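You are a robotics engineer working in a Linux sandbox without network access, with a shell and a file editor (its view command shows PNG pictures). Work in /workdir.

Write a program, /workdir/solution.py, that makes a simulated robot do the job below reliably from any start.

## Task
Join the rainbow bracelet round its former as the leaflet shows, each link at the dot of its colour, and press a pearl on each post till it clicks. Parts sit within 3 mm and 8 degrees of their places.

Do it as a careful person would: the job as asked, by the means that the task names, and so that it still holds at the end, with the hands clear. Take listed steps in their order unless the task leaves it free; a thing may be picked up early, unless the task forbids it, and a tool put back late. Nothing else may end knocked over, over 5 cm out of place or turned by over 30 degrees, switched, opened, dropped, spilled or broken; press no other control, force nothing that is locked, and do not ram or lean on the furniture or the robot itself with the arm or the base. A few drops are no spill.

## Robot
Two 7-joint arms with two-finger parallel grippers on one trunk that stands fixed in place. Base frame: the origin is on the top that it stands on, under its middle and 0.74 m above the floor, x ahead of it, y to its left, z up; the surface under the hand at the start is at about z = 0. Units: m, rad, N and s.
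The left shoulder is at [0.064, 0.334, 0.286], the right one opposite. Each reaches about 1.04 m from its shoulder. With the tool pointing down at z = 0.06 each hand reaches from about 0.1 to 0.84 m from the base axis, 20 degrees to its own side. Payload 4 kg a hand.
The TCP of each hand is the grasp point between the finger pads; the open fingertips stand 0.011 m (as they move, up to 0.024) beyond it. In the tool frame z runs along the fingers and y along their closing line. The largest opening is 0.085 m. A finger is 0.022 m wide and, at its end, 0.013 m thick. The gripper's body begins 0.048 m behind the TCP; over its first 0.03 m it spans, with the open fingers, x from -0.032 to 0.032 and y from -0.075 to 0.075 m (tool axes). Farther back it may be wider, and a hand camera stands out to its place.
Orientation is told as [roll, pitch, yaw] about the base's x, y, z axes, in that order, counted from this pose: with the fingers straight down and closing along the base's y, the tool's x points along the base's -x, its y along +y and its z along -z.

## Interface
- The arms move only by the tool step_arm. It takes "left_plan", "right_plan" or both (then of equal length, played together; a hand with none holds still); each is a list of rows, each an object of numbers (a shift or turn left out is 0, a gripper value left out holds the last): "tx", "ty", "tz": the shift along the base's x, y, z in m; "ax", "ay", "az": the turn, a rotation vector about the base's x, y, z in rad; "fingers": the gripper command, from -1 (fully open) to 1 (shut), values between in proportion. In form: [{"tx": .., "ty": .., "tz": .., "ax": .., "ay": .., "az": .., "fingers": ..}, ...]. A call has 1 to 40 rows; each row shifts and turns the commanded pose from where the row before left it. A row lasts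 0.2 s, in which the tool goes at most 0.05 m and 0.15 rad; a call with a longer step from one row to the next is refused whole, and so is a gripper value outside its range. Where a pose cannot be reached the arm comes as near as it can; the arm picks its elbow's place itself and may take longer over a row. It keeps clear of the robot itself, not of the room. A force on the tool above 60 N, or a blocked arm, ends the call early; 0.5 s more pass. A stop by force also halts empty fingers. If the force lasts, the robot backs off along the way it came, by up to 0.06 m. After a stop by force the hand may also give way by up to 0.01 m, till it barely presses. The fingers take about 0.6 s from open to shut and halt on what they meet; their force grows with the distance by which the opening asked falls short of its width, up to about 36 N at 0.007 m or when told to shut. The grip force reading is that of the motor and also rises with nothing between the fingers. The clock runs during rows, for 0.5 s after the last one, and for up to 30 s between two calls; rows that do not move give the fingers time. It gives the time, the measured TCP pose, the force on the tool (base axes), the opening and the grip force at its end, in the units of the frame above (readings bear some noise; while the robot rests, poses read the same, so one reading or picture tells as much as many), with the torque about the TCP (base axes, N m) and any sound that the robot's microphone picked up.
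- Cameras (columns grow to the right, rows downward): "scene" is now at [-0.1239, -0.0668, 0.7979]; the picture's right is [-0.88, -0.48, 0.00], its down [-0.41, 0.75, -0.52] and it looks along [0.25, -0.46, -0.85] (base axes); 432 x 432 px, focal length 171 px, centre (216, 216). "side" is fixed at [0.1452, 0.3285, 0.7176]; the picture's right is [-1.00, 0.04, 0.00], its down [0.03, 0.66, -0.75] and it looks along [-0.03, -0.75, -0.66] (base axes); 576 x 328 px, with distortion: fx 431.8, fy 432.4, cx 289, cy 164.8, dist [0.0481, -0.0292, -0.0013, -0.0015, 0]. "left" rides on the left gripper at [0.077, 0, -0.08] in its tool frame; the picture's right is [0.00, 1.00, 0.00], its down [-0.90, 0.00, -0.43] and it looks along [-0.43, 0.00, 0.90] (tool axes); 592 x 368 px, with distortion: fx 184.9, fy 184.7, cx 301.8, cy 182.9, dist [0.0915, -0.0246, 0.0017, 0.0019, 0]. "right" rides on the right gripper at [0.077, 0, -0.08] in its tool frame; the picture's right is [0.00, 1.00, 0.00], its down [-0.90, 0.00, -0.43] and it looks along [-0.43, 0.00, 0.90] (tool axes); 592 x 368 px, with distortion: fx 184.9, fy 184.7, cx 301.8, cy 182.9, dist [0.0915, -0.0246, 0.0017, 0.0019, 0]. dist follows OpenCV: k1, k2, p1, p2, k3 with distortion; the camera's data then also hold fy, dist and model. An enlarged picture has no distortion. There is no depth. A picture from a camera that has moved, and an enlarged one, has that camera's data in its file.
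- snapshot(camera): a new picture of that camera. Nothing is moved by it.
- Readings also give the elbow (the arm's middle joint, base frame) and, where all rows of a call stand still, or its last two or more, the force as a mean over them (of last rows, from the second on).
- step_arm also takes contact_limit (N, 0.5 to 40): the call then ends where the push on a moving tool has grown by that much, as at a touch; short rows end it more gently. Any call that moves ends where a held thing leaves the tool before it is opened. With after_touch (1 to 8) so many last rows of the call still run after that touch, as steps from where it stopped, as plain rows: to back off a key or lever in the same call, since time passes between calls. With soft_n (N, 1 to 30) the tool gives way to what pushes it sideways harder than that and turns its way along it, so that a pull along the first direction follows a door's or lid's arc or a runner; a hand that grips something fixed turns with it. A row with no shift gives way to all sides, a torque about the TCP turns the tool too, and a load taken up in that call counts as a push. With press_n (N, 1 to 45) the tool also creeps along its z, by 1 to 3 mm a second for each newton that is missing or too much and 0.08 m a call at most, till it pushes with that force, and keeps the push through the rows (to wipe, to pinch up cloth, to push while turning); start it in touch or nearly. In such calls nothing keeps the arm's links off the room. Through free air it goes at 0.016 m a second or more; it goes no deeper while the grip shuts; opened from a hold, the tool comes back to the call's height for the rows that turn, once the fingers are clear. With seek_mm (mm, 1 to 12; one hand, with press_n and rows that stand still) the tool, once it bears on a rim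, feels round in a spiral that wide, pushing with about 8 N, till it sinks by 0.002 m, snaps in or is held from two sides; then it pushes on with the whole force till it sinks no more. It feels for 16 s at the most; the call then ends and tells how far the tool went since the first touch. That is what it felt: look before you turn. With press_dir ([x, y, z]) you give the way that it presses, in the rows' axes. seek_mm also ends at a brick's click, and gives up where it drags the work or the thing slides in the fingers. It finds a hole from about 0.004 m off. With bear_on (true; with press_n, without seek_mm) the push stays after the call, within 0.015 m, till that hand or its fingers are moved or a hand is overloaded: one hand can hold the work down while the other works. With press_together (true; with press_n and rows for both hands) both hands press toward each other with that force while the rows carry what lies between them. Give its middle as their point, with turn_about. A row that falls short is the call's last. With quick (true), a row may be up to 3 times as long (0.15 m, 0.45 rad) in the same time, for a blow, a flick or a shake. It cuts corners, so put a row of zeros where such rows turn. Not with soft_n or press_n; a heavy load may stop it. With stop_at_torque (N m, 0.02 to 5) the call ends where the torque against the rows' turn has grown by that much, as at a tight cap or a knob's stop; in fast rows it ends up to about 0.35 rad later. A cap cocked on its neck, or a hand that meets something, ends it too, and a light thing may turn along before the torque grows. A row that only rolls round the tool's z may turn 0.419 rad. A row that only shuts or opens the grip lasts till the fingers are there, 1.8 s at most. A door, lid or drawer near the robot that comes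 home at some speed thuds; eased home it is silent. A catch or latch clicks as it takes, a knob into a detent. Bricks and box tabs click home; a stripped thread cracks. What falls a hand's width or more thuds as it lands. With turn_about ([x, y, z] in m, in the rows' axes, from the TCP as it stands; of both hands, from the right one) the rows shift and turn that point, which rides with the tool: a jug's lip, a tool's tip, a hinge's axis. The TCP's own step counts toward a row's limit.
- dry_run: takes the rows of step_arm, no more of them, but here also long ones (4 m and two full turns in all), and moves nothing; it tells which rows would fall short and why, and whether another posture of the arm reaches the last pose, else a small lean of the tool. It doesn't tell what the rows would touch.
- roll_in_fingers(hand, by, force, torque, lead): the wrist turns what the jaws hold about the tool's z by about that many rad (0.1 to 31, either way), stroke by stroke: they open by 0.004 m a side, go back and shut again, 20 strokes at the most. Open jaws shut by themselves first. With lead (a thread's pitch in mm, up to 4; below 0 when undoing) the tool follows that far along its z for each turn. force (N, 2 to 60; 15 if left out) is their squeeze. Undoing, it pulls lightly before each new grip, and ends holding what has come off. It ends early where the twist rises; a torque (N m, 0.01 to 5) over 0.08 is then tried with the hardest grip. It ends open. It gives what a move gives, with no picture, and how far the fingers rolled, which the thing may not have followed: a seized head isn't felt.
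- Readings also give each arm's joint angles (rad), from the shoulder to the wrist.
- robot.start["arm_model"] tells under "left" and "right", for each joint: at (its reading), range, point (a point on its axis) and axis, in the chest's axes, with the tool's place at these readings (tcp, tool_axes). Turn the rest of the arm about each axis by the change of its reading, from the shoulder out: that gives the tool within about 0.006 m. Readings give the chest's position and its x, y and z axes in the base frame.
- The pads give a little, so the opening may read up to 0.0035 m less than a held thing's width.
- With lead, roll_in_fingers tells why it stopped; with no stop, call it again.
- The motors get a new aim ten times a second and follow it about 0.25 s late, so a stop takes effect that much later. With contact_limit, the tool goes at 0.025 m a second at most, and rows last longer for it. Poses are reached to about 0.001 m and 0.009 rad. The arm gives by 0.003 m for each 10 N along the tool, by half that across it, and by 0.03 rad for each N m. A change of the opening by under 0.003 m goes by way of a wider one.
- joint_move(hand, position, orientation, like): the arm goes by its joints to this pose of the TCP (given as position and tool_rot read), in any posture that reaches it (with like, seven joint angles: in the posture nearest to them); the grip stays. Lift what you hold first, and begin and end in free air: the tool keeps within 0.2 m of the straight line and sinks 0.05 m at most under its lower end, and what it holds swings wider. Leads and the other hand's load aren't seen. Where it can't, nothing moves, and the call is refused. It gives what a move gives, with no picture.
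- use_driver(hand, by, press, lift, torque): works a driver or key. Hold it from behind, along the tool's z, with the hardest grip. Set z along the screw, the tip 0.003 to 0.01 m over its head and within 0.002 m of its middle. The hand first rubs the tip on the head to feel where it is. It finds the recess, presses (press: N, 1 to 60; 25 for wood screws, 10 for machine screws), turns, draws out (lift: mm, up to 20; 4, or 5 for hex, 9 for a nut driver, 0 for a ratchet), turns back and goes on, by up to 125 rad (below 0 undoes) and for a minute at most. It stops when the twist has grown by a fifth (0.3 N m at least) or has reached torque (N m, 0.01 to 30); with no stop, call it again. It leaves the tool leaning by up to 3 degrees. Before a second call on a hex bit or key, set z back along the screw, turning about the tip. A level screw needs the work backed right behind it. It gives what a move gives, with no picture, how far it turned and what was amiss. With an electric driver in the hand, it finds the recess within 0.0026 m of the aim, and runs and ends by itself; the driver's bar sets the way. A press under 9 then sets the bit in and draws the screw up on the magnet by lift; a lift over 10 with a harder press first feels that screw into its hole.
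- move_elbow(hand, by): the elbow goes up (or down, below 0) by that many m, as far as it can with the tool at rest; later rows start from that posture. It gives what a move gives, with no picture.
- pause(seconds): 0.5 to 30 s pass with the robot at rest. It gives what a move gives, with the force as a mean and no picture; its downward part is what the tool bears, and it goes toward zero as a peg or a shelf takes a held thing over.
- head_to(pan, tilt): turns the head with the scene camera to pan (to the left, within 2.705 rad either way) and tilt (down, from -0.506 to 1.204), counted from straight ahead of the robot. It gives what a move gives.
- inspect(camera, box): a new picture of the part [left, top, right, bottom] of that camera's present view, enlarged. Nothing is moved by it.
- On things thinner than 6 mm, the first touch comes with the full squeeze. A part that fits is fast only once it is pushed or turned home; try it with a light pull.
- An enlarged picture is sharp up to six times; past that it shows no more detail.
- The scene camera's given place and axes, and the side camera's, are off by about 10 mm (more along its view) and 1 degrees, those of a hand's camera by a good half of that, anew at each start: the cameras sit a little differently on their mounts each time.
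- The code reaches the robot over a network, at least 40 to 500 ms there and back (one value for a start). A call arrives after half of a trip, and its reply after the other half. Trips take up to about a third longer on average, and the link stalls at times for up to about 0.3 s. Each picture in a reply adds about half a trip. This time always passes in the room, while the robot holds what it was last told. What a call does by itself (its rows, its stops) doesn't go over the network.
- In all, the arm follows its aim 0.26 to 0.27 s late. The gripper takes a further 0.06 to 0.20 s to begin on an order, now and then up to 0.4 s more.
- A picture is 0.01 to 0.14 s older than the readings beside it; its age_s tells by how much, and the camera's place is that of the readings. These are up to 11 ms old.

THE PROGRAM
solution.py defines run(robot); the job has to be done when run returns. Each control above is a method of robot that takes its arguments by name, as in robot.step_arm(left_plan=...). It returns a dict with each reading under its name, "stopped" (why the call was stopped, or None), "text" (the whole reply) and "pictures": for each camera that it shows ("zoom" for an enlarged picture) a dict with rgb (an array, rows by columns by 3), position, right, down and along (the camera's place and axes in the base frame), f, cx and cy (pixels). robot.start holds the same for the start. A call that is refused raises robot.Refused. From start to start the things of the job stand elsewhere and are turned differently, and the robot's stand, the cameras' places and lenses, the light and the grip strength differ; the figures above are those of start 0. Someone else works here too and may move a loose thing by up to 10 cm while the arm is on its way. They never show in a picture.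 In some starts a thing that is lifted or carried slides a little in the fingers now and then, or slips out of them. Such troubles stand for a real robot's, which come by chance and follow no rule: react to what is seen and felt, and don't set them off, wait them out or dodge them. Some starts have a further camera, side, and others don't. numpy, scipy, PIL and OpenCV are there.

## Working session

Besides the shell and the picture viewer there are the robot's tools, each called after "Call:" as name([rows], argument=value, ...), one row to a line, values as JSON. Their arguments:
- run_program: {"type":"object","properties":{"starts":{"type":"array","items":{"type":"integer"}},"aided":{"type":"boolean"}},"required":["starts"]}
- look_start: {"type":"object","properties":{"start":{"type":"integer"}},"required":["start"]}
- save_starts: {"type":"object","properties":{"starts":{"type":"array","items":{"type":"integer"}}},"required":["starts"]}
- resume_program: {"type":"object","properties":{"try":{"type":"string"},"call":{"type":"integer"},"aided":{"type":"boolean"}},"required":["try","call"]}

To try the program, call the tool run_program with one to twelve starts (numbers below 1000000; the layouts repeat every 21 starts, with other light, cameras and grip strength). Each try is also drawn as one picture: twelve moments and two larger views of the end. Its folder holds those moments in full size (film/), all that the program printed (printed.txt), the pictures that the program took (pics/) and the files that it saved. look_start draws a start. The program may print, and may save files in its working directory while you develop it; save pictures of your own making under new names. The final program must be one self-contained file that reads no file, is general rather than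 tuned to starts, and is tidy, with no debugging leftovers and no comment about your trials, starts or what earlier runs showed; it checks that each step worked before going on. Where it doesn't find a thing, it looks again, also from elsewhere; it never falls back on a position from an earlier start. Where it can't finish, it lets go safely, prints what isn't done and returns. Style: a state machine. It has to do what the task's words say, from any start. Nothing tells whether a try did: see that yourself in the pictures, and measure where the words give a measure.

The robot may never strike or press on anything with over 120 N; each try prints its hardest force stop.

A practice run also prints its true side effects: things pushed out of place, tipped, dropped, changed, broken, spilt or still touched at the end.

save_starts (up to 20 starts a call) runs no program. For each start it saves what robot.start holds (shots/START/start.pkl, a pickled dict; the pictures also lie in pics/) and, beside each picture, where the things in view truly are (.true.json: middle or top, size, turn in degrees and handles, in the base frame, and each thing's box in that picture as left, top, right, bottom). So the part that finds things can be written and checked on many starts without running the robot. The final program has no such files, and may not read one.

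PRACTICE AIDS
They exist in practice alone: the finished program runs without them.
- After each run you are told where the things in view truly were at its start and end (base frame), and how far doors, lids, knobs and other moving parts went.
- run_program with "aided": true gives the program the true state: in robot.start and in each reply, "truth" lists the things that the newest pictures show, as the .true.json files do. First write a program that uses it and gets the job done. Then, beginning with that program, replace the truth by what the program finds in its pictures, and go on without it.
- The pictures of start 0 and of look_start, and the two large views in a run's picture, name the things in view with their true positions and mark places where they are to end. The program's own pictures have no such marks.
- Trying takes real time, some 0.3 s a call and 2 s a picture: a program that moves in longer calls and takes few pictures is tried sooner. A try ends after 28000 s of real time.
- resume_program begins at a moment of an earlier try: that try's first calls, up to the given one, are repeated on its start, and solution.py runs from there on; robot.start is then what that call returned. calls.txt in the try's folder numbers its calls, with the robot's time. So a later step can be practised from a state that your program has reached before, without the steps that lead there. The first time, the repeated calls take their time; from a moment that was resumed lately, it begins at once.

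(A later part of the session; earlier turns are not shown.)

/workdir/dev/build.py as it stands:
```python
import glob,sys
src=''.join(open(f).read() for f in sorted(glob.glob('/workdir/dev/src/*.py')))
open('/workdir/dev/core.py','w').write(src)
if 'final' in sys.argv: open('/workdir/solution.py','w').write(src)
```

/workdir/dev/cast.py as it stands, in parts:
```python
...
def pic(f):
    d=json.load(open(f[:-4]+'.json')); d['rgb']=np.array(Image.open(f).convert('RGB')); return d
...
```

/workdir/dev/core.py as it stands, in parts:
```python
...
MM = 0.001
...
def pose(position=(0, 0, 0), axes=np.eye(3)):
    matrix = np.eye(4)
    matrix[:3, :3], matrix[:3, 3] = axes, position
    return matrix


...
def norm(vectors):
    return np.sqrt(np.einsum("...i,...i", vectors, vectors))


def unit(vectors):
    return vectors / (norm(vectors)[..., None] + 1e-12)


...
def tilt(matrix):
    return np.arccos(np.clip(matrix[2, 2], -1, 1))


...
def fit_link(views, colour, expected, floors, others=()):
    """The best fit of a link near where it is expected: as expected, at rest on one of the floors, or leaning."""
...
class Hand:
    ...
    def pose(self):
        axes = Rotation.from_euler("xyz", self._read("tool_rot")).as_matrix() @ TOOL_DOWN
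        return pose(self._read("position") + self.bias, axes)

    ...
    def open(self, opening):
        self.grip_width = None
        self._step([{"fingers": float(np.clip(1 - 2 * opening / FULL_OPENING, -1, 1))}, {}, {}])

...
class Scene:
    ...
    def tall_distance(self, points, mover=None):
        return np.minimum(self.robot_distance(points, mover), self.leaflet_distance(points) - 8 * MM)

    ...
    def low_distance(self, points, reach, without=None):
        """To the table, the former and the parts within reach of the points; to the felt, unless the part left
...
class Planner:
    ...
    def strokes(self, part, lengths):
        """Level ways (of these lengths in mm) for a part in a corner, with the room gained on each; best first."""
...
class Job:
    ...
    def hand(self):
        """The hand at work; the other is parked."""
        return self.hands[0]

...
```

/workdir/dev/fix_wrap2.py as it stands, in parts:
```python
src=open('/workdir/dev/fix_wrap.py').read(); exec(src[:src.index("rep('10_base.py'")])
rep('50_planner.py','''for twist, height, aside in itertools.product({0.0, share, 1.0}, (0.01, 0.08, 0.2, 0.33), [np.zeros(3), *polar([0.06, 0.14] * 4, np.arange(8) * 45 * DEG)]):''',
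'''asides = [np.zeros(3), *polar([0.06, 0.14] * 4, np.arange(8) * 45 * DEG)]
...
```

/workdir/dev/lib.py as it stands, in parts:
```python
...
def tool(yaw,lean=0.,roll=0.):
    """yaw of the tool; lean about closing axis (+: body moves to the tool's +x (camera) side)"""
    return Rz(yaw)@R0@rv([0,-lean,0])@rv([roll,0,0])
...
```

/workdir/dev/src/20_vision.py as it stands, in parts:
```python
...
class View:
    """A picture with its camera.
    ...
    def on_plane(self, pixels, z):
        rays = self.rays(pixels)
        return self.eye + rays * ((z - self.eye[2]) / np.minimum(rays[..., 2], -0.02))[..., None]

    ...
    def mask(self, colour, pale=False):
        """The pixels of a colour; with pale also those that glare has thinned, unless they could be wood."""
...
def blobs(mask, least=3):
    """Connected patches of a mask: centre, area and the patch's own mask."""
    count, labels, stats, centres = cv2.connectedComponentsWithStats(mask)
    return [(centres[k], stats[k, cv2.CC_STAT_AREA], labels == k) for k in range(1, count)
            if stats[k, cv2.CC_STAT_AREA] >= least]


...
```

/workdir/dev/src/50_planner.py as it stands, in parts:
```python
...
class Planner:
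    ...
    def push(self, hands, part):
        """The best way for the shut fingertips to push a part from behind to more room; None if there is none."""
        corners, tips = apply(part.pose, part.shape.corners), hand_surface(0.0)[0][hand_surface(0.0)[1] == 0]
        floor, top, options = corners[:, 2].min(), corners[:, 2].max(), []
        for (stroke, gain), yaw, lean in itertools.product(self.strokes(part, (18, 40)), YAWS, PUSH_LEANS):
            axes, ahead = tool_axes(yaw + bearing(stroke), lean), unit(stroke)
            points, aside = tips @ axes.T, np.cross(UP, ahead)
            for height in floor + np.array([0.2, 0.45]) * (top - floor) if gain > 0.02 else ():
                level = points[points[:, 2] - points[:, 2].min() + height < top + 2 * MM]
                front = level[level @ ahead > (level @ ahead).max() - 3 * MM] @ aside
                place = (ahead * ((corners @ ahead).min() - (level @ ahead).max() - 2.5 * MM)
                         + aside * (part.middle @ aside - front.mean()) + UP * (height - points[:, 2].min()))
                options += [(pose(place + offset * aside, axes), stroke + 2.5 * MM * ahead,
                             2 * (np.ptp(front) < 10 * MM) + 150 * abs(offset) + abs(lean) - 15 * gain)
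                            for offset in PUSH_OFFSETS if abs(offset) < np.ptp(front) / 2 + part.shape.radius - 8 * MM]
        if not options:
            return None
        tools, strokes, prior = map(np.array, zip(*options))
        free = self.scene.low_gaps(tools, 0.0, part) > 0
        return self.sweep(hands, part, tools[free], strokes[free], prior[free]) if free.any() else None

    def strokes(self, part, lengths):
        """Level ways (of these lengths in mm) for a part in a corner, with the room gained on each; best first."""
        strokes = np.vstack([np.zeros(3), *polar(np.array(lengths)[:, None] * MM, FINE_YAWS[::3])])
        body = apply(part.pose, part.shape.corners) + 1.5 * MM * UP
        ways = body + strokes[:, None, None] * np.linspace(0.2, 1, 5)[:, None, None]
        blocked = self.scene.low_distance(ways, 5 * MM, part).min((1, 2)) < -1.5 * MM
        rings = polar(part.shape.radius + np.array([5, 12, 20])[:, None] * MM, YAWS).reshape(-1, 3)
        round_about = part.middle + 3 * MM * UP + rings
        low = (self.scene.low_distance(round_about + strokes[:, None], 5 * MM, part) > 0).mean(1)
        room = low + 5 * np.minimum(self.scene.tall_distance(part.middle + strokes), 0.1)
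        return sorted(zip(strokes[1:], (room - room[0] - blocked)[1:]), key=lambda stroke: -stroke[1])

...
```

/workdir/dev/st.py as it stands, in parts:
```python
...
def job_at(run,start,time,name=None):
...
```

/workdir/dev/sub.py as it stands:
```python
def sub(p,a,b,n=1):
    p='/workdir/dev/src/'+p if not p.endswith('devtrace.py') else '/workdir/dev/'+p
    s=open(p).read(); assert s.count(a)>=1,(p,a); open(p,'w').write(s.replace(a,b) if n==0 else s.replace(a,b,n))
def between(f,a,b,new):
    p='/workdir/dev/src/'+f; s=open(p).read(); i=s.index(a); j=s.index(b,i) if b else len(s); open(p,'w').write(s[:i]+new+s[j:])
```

```bash
cd /workdir && sed -n '/def examine/,/def find_again/p' dev/src/55_lookout.py | head -32; cat dev/st.py | cut -c1-220; sed -n '/def tall_distance/,/def felt_distance/p' dev/src/40_scene.py | head -24
```

```text
    def examine(self, hand, part, expected):
        """Find out from above and two sides how a part lies near a pose; if it isn't there, its place is unknown."""
        scene, part.pose, part.examined = self.scene, None, True
        point = centre = apply(expected, part.shape.middle)
        views = [hand.look(point, 0.08) for _ in self.views_round(hand, point, (0.2,), 0.02)]
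        spots = self.spots(hand, views[0], part.kind)[:6] if views else []
        if not spots:
            return
        pixel = views[0].project(min(spots, key=lambda spot: views[0].off_sight(point, spot)))
        line = np.array([views[0].on_plane(pixel, scene.table + z) for z in np.arange(5, 45) * MM])
        point = line[np.abs(line[:, 2] - point[2]).argmin()]
        views += [hand.look(point, 0.08)
                  for _ in self.views_round(hand, point, (0.2, 0.2), 0.02, 42 * DEG, [hand.pose])]
        misses = [np.min([np.full(len(line), 6 * MM)]
                         + [view.off_sight(line, spot) for spot in self.spots(hand, view, part.kind)[:8]], 0)
                  for view in views[1:]]
        middle = line[(sum(misses) + 0.02 * norm(line - point)).argmin()]
        on_former = norm((middle - scene.centre)[:2]) < DISC_RADIUS + 0.01
        floors = scene.table + np.array([0, DISC_HEIGHT, DISC_HEIGHT + BOSS_HEIGHT] if on_former else [0, FELT_HEIGHT])
        if part.shape is PEARL:
            fit = fit_pearl(views, middle, scene.known_parts)
        else:
            fit = fit_link(views, part.kind, shift(*middle - centre) @ expected, floors, scene.known_parts)
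        if fit.score > (PEARL_FIT if part.shape is PEARL else CLOSE_FIT) and scene.has_room(part.shape, fit.pose):
            sunk = floors - apply(fit.pose, part.shape.corners)[:, 2].min()
            part.pose = shift(z=sunk[sunk < 2.5 * MM].max(initial=0)) @ fit.pose

    def find_again(self, hand, part):
"""rebuild a Job from a logged state"""
from off import *
from devtrace import show
def job_at(run,start,time,name=None):
    D=pickle.load(open(f'/workdir/runs/{run}_start{start}/data.pkl','rb'))
    st=[s for s in D['states'] if s['time']>=time-.06 and (name is None or s['name']==name)][0]
    job=Job(FakeRobot(start%21)); sc=job.scene; sc.former,sc.leaflet,sc.felt=st['former'],st['leaflet'],st.get('felt')
    for p,(k,T,se,cl) in zip(sc.parts,st['parts']): p.pose,p.seated,p.clicked=T,se,cl
    sc.bare_table=[s['bare'] for s in D['states'] if s['bare'] is not None and s['time']<=st['time']][-1]
    job.hands.sort(key=lambda h:h.side!=st['side'])
    for h in job.hands: h.readings[h.side+'_joint angles']=st['joints'][h.side]; h.readings[h.side+'_opening']=st['opening'][h.side]
    job.step=st['step'] and Step(*st['step']); job.part=st['part'] is not None and sc.parts[st['part']]
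    return job
    def tall_distance(self, points, mover=None):
        return np.minimum(self.robot_distance(points, mover), self.leaflet_distance(points) - 8 * MM)

    def felt_distance(self, points):
```

```bash
cd /workdir/dev && sed -n '/def robot_distance/,/def leaflet_distance/p' src/40_scene.py; cat > t75.py <<'E'
import cast
from st import *
np.set_printoptions(precision=1,suppress=True,linewidth=170)
job=job_at('046',654321,205.7,'choose'); sc=job.scene; blue=sc.links['blue']; blue.seated=False; blue.examined=True
mount=np.array([-0.39,7.92,-3.32,-3.3,-3.7,-14.1])*1e-3
d='/workdir/runs/044_start654321/pics/'
res=[]
for ks in((257,262,268),(282,286,290),(304,309,313)):
    V=[View(cast.pic(d+f'{k}_zoom.png'),mount) for k in ks]
    c=[max(blobs(v.mask('blue'),20),key=lambda b:b[1])[0] for v in V]
    mid=np.mean([v.on_plane(p,0.008) for v,p in zip(V,c)],0)
    f=fit_link(V,'blue',pose(mid),np.array([0.0003]),[])
    blue.pose=f.pose; res.append(f.pose)
    print(ks,'mid',blue.middle*1000,'score',round(f.score,2),'tilt',np.degrees(tilt(f.pose)).round(),'x',f.pose[:3,0]*10,'y',f.pose[:3,1]*10,'foot',norm((blue.middle-[.06,-.33,0])[:2])*1000)
    print('  strokes',[((s*1000).round()[:2].tolist(),round(g,2)) for s,g in job.planner.strokes(blue,(18,40))[:4]])
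    for name in('push','drag'):
        w=getattr(job.planner,name)(job.hands,blue)
        print('  ',name,w and (w.hand.side,w.tool[:3,3]*1000,w.tool[:3,2]*10,w.tool[:3,1]*10,w.stroke*1000,round(w.cost,1),[round(g,2) for s,g in job.planner.strokes(blue,(18,40)) if unit(s)@unit(w.stroke)>.999]))
pickle.dump(res,open('t75.pkl','wb'))
E
python3 t75.py
```

```text
    def robot_distance(self, points, mover=None):
        """To the mast, to both arms' feet and shoulders, and to the arm that is parked while the mover works."""
        gaps = [cylinder_distance(points, np.zeros(2), 0.054, 0, 0.09),
                box_distance(points, np.array([-0.007, 0, 0.096]), np.array([0.082, 0.031, 0.014])),
                capsule_distance(points, np.array([0.035, 0, 0.09]), np.array([-0.16, 0, 0.72]), 0.025),
                norm(points - [-0.16, 0, 0.78]) - 0.12]
        for hand in self.hands:
            gaps += [capsule_distance(points, hand.arm.foot + 0.05 * UP, hand.arm.shoulder * UP + hand.arm.foot, 0.046),
                     cylinder_distance(points, hand.arm.shoulder, 0.039, 0, 0.05),
                     norm(points - hand.arm.shoulder) - 0.06,
                     box_distance(points, hand.arm.foot + [-0.04, 0, 0.06], np.array([0.03, 0.04, 0.06]))]
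            if hand is not mover:
                gaps.append(capsule_distance(points, hand.arm.shoulder, hand.arm.parked_elbow, 0.056))
        return np.min(gaps, axis=0)

    def leaflet_distance(self, points):
(257, 262, 268) mid [  81.4 -245.8    8.7] score 0.79 tilt 90.0 x [ -0.3  -0.7 -10. ] y [-3.2 -9.4  0.7] foot 86.84417996424638
  strokes [([-20.0, 35.0], np.float64(0.47)), ([-28.0, 28.0], np.float64(0.46)), ([-10.0, 39.0], np.float64(0.43)), ([-35.0, 20.0], np.float64(0.42))]
   push ('left', array([ 106.4, -208.3,   34.9]), array([ 1.7, -3. , -9.4]), array([8.7, 5. , 0. ]), array([-36.8, -21.2,   0. ]), np.float64(2.4), [np.float64(0.2), np.float64(0.05)])
   drag ('left', array([  94.2, -228.4,   39.1]), array([-0.9, -0.9, -9.9]), array([ 7.1, -7.1,  0. ]), array([-17.,  17.,   0.]), np.float64(2.8), [np.float64(0.46), np.float64(0.19)])
(282, 286, 290) mid [  70.8 -259.8    9. ] score 0.75 tilt 90.0 x [ -0.2  -0.7 -10. ] y [-2.6 -9.6  0.7] foot 71.03200305000524
  strokes [([-20.0, 35.0], np.float64(0.42)), ([-10.0, 39.0], np.float64(0.41)), ([-28.0, 28.0], np.float64(0.4)), ([-35.0, 20.0], np.float64(0.36))]
   push ('left', array([  95.7, -215.1,   34.6]), array([-4.4, -4.4, -7.9]), array([ 7.1, -7.1,  0. ]), array([-30.1, -30.1,   0. ]), np.float64(3.3), [np.float64(0.11), np.float64(0.02)])
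   drag ('left', array([  80.2, -232.9,   38.8]), array([-1.7, -2. , -9.7]), array([ 7.7, -6.4,  0. ]), array([-17.,  17.,   0.]), np.float64(3.3), [np.float64(0.4), np.float64(0.2)])
(304, 309, 313) mid [  56.4 -276.2    2.3] score 0.29 tilt 80.0 x [ 0.1 -6.3  7.7] y [2.6 7.5 6.1] foot 53.8922431098661
  strokes [([-10.0, 39.0], np.float64(-0.66)), ([-20.0, 35.0], np.float64(-0.68)), ([-28.0, 28.0], np.float64(-0.71)), ([0.0, 40.0], np.float64(-0.74))]
   push None
   drag None
```

```bash
cd /workdir/dev; sed -n 354,372p src/60_job.py; python3 - <<'E'
from sub import *
sub('50_planner.py','''        blocked = self.scene.low_distance(ways, 5 * MM, part).min((1, 2)) < -1.5 * MM
''','''        blocked = self.scene.low_distance(ways, 5 * MM, part).min((1, 2)) < -1.5 * MM
        tall = self.scene.tall_distance(ways).min((1, 2))
        blocked |= tall < min(tall[0], 0.06) - 1 * MM
''')
sub('50_planner.py','''            for height in floor + np.array([0.2, 0.45]) * (top - floor) if gain > 0.02 else ():
''','''            for share in (0.2, 0.45, 0.8) if gain > 0.02 else ():
                height = floor + share * (top - floor)
''')
sub('50_planner.py','''                options += [(pose(place + offset * aside, axes), stroke + 2.5 * MM * ahead,
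                             2 * (np.ptp(front) < 10 * MM) + 150 * abs(offset) + abs(lean) - 15 * gain)
''','''                cost = 2 * (np.ptp(front) < 10 * MM) + 2 * (share > 0.5) + abs(lean) - 15 * gain
                options += [(pose(place + offset * aside, axes), stroke + 2.5 * MM * ahead, cost + 150 * abs(offset))
''')
E
python3 build.py; sed -i 's/for ks in((257,262,268),(282,286,290),(304,309,313))/for ks in((195,202,205),(218,225,228),(257,262,268),(282,286,290))/; s/^    V=\[View(cast.pic(d+f.{k}_zoom.png.),mount)/    V=[View(cast.pic(d+f"{k}_zoom.png"),mount if ks[0]>230 else np.array([-1.5,4.4,-1.5,7.8,-5.9,10.2])*1e-3)/; s/v.on_plane(p,0.008)/v.on_plane(p,0.008 if ks[0]>200 else .02)/; s/np.array(\[0.0003\])/np.array([0.0003,.0126])/' t75.py; time python3 t75.py
```

```text
        hand, tool, stroke, joints, _ = sweep
        if hand is not self.hand:
            return self.change_hands
        before = self.bring_fingertips(tool, joints)
        for share in (0.2, 0.4, 0.7):
            hand.feel([before, shift(z=-4 * MM) @ tool], TOUCH_FORCE / 2, 1.5 * MM)
            bearing_on = shift(z=-2.5 * MM) @ hand.aim
            hand.feel([bearing_on, shift(*share * stroke) @ bearing_on], FIRM_PUSH, 2 * MM)
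            hand.rise(8 * MM)
        hand.move(self.planner.way_out(hand, hand.aim), 6 * MM)
        part.pose, self.risked = shift(*0.8 * stroke) @ part.pose, None
        return self.examine

    # ---- states: checking and recovering

    def misplaced(self, views):
        """The parts of the bracelet that these pictures don't show in their seats."""
        seated = [part for part in self.scene.parts if part.seated]
        unseen = self.lookout.measure_seated(views, seated, IN_SEAT)
(195, 202, 205) mid [ 111.5 -264.4   20.1] score 0.76 tilt 90.0 x [  0.2   0.7 -10. ] y [-3.5 -9.3 -0.7] foot 83.34601122207607
  strokes [([20.0, 35.0], np.float64(0.19)), ([10.0, 39.0], np.float64(0.18)), ([0.0, 40.0], np.float64(0.17)), ([-10.0, 39.0], np.float64(0.14))]
   push ('left', array([ 138.5, -293.6,   45.7]), array([-5.3, -3.1, -7.9]), array([-5. ,  8.7,  0. ]), array([-21.2,  36.8,   0. ]), np.float64(2.1), [np.float64(0.11), np.float64(0.04)])
   drag ('left', array([ 133.3, -252.5,   52.5]), array([-2.6,  0. , -9.7]), array([ -0., -10.,   0.]), array([ 0., 24.,  0.]), np.float64(1.9), [np.float64(0.17), np.float64(0.07)])
(218, 225, 228) mid [  82.  -244.4    7.9] score 0.74 tilt 90.0 x [ -0.2  -0.8 -10. ] y [-3.2 -9.5  0.8] foot 88.36733164097805
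  strokes [([-20.0, 35.0], np.float64(0.47)), ([-28.0, 28.0], np.float64(0.46)), ([-10.0, 39.0], np.float64(0.43)), ([-35.0, 20.0], np.float64(0.42))]
   push ('left', array([ 109.8, -257. ,   40.6]), array([-1.7, -3. , -9.4]), array([ 8.7, -5. ,  0. ]), array([-36.8,  21.2,   0. ]), np.float64(-0.6), [np.float64(0.42), np.float64(0.17)])
   drag ('left', array([  88.2, -220.5,   38.1]), array([-0.7, -1.1, -9.9]), array([ 8.2, -5.7,  0. ]), array([-17.,  17.,   0.]), np.float64(2.9), [np.float64(0.46), np.float64(0.19)])
(257, 262, 268) mid [  81.4 -245.8    8.7] score 0.79 tilt 90.0 x [ -0.3  -0.7 -10. ] y [-3.2 -9.4  0.7] foot 86.84417996424638
  strokes [([-20.0, 35.0], np.float64(0.47)), ([-28.0, 28.0], np.float64(0.46)), ([-10.0, 39.0], np.float64(0.43)), ([-35.0, 20.0], np.float64(0.42))]
   push ('left', array([ 109.1, -258.4,   41.2]), array([-1.7, -3. , -9.4]), array([ 8.7, -5. ,  0. ]), array([-36.8,  21.2,   0. ]), np.float64(-0.8), [np.float64(0.42), np.float64(0.2)])
   drag ('left', array([  94.2, -228.4,   39.1]), array([-0.9, -0.9, -9.9]), array([ 7.1, -7.1,  0. ]), array([-17.,  17.,   0.]), np.float64(2.8), [np.float64(0.46), np.float64(0.19)])
(282, 286, 290) mid [  70.8 -259.8    9. ] score 0.75 tilt 90.0 x [ -0.2  -0.7 -10. ] y [-2.6 -9.6  0.7] foot 71.03200305000524
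  strokes [([-20.0, 35.0], np.float64(0.42)), ([-10.0, 39.0], np.float64(0.41)), ([-28.0, 28.0], np.float64(0.4)), ([-35.0, 20.0], np.float64(0.36))]
   push ('left', array([ 106.7, -260.9,   41.5]), array([-1.7, -3. , -9.4]), array([ 8.7, -5. ,  0. ]), array([-36.8,  21.2,   0. ]), np.float64(2.8), [np.float64(0.36), np.float64(0.18)])
   drag ('left', array([  80.2, -232.9,   38.8]), array([-1.7, -2. , -9.7]), array([ 7.7, -6.4,  0. ]), array([-17.,  17.,   0.]), np.float64(3.3), [np.float64(0.4), np.float64(0.2)])
real	1m29.627s
user	1m10.835s
sys	0m18.978s
```

```bash
cd /workdir; cat solution.py | head; ls dev dev/src dev/hist; wc -l dev/src/*.py
```

```text
import sys; sys.path.insert(0,'/workdir/dev')
import devtrace
def run(robot): devtrace.run(robot,limit=420)
dev:
__pycache__
brief.sh
brief2.sh
build.py
cal1.py
cal8.pkl
cal8b.pkl
cast.pkl
cast.py
cols.py
core.py
data.py
devtrace.py
diag.py
diag2.py
dims.py
dims2.py
e1.py
e2.py
e3.py
e4.py
e40.py
e41.py
e42.py
e5.py
ex2.py
ex3.py
ex4.py
ex5.py
ex6.py
exp.py
fallen.py
fix_wrap.py
fix_wrap2.py
hist
ko.py
ko2.py
ko3.py
ko4.pkl
ko4.py
ko_all.pkl
lay.py
lib.py
load.py
mont.py
mv.py
off.py
plantest.py
plot.py
solution_trace.py
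src
st.py
sub.py
t1.py
t10.py
t11.py
t12.py
t13.py
t14.py
t15.py
t16.py
t17.py
t18.py
t19.py
t2.py
t20.py
t21.py
t22.py
t23.py
t24.py
t25.py
t26.py
t27.py
t28.py
t29.py
t3.py
t30.py
t31.py
t32.py
t4.py
t40.py
t41.py
t42.py
t43.py
t44.py
t45.py
t46.py
t47.py
t48.py
t49.py
t5.py
t50.py
t51.py
t52.py
t53.py
t54.py
t55.py
t56.py
t57.py
t58.py
t59.py
t6.py
t60.py
t61.py
t62.py
t63.py
t64.py
t65.py
t66.py
t67.py
t7.py
t70.py
t71.py
t72.pkl
t72.py
t73.py
t74.py
t75.pkl
t75.py
t8.py
t9.py
unused.py
viz.py
wrap.py

dev/hist:
solution_032.py
solution_042.py
solution_043.py
src_026
src_029
src_031
src_037
src_038
src_041
src_042

dev/src:
10_base.py
20_vision.py
22_finding.py
25_arm.py
30_hand.py
40_scene.py
50_planner.py
55_lookout.py
60_job.py
   311 dev/src/10_base.py
   302 dev/src/20_vision.py
   189 dev/src/22_finding.py
    71 dev/src/25_arm.py
   233 dev/src/30_hand.py
   187 dev/src/40_scene.py
   401 dev/src/50_planner.py
   232 dev/src/55_lookout.py
   445 dev/src/60_job.py
  2371 total
```

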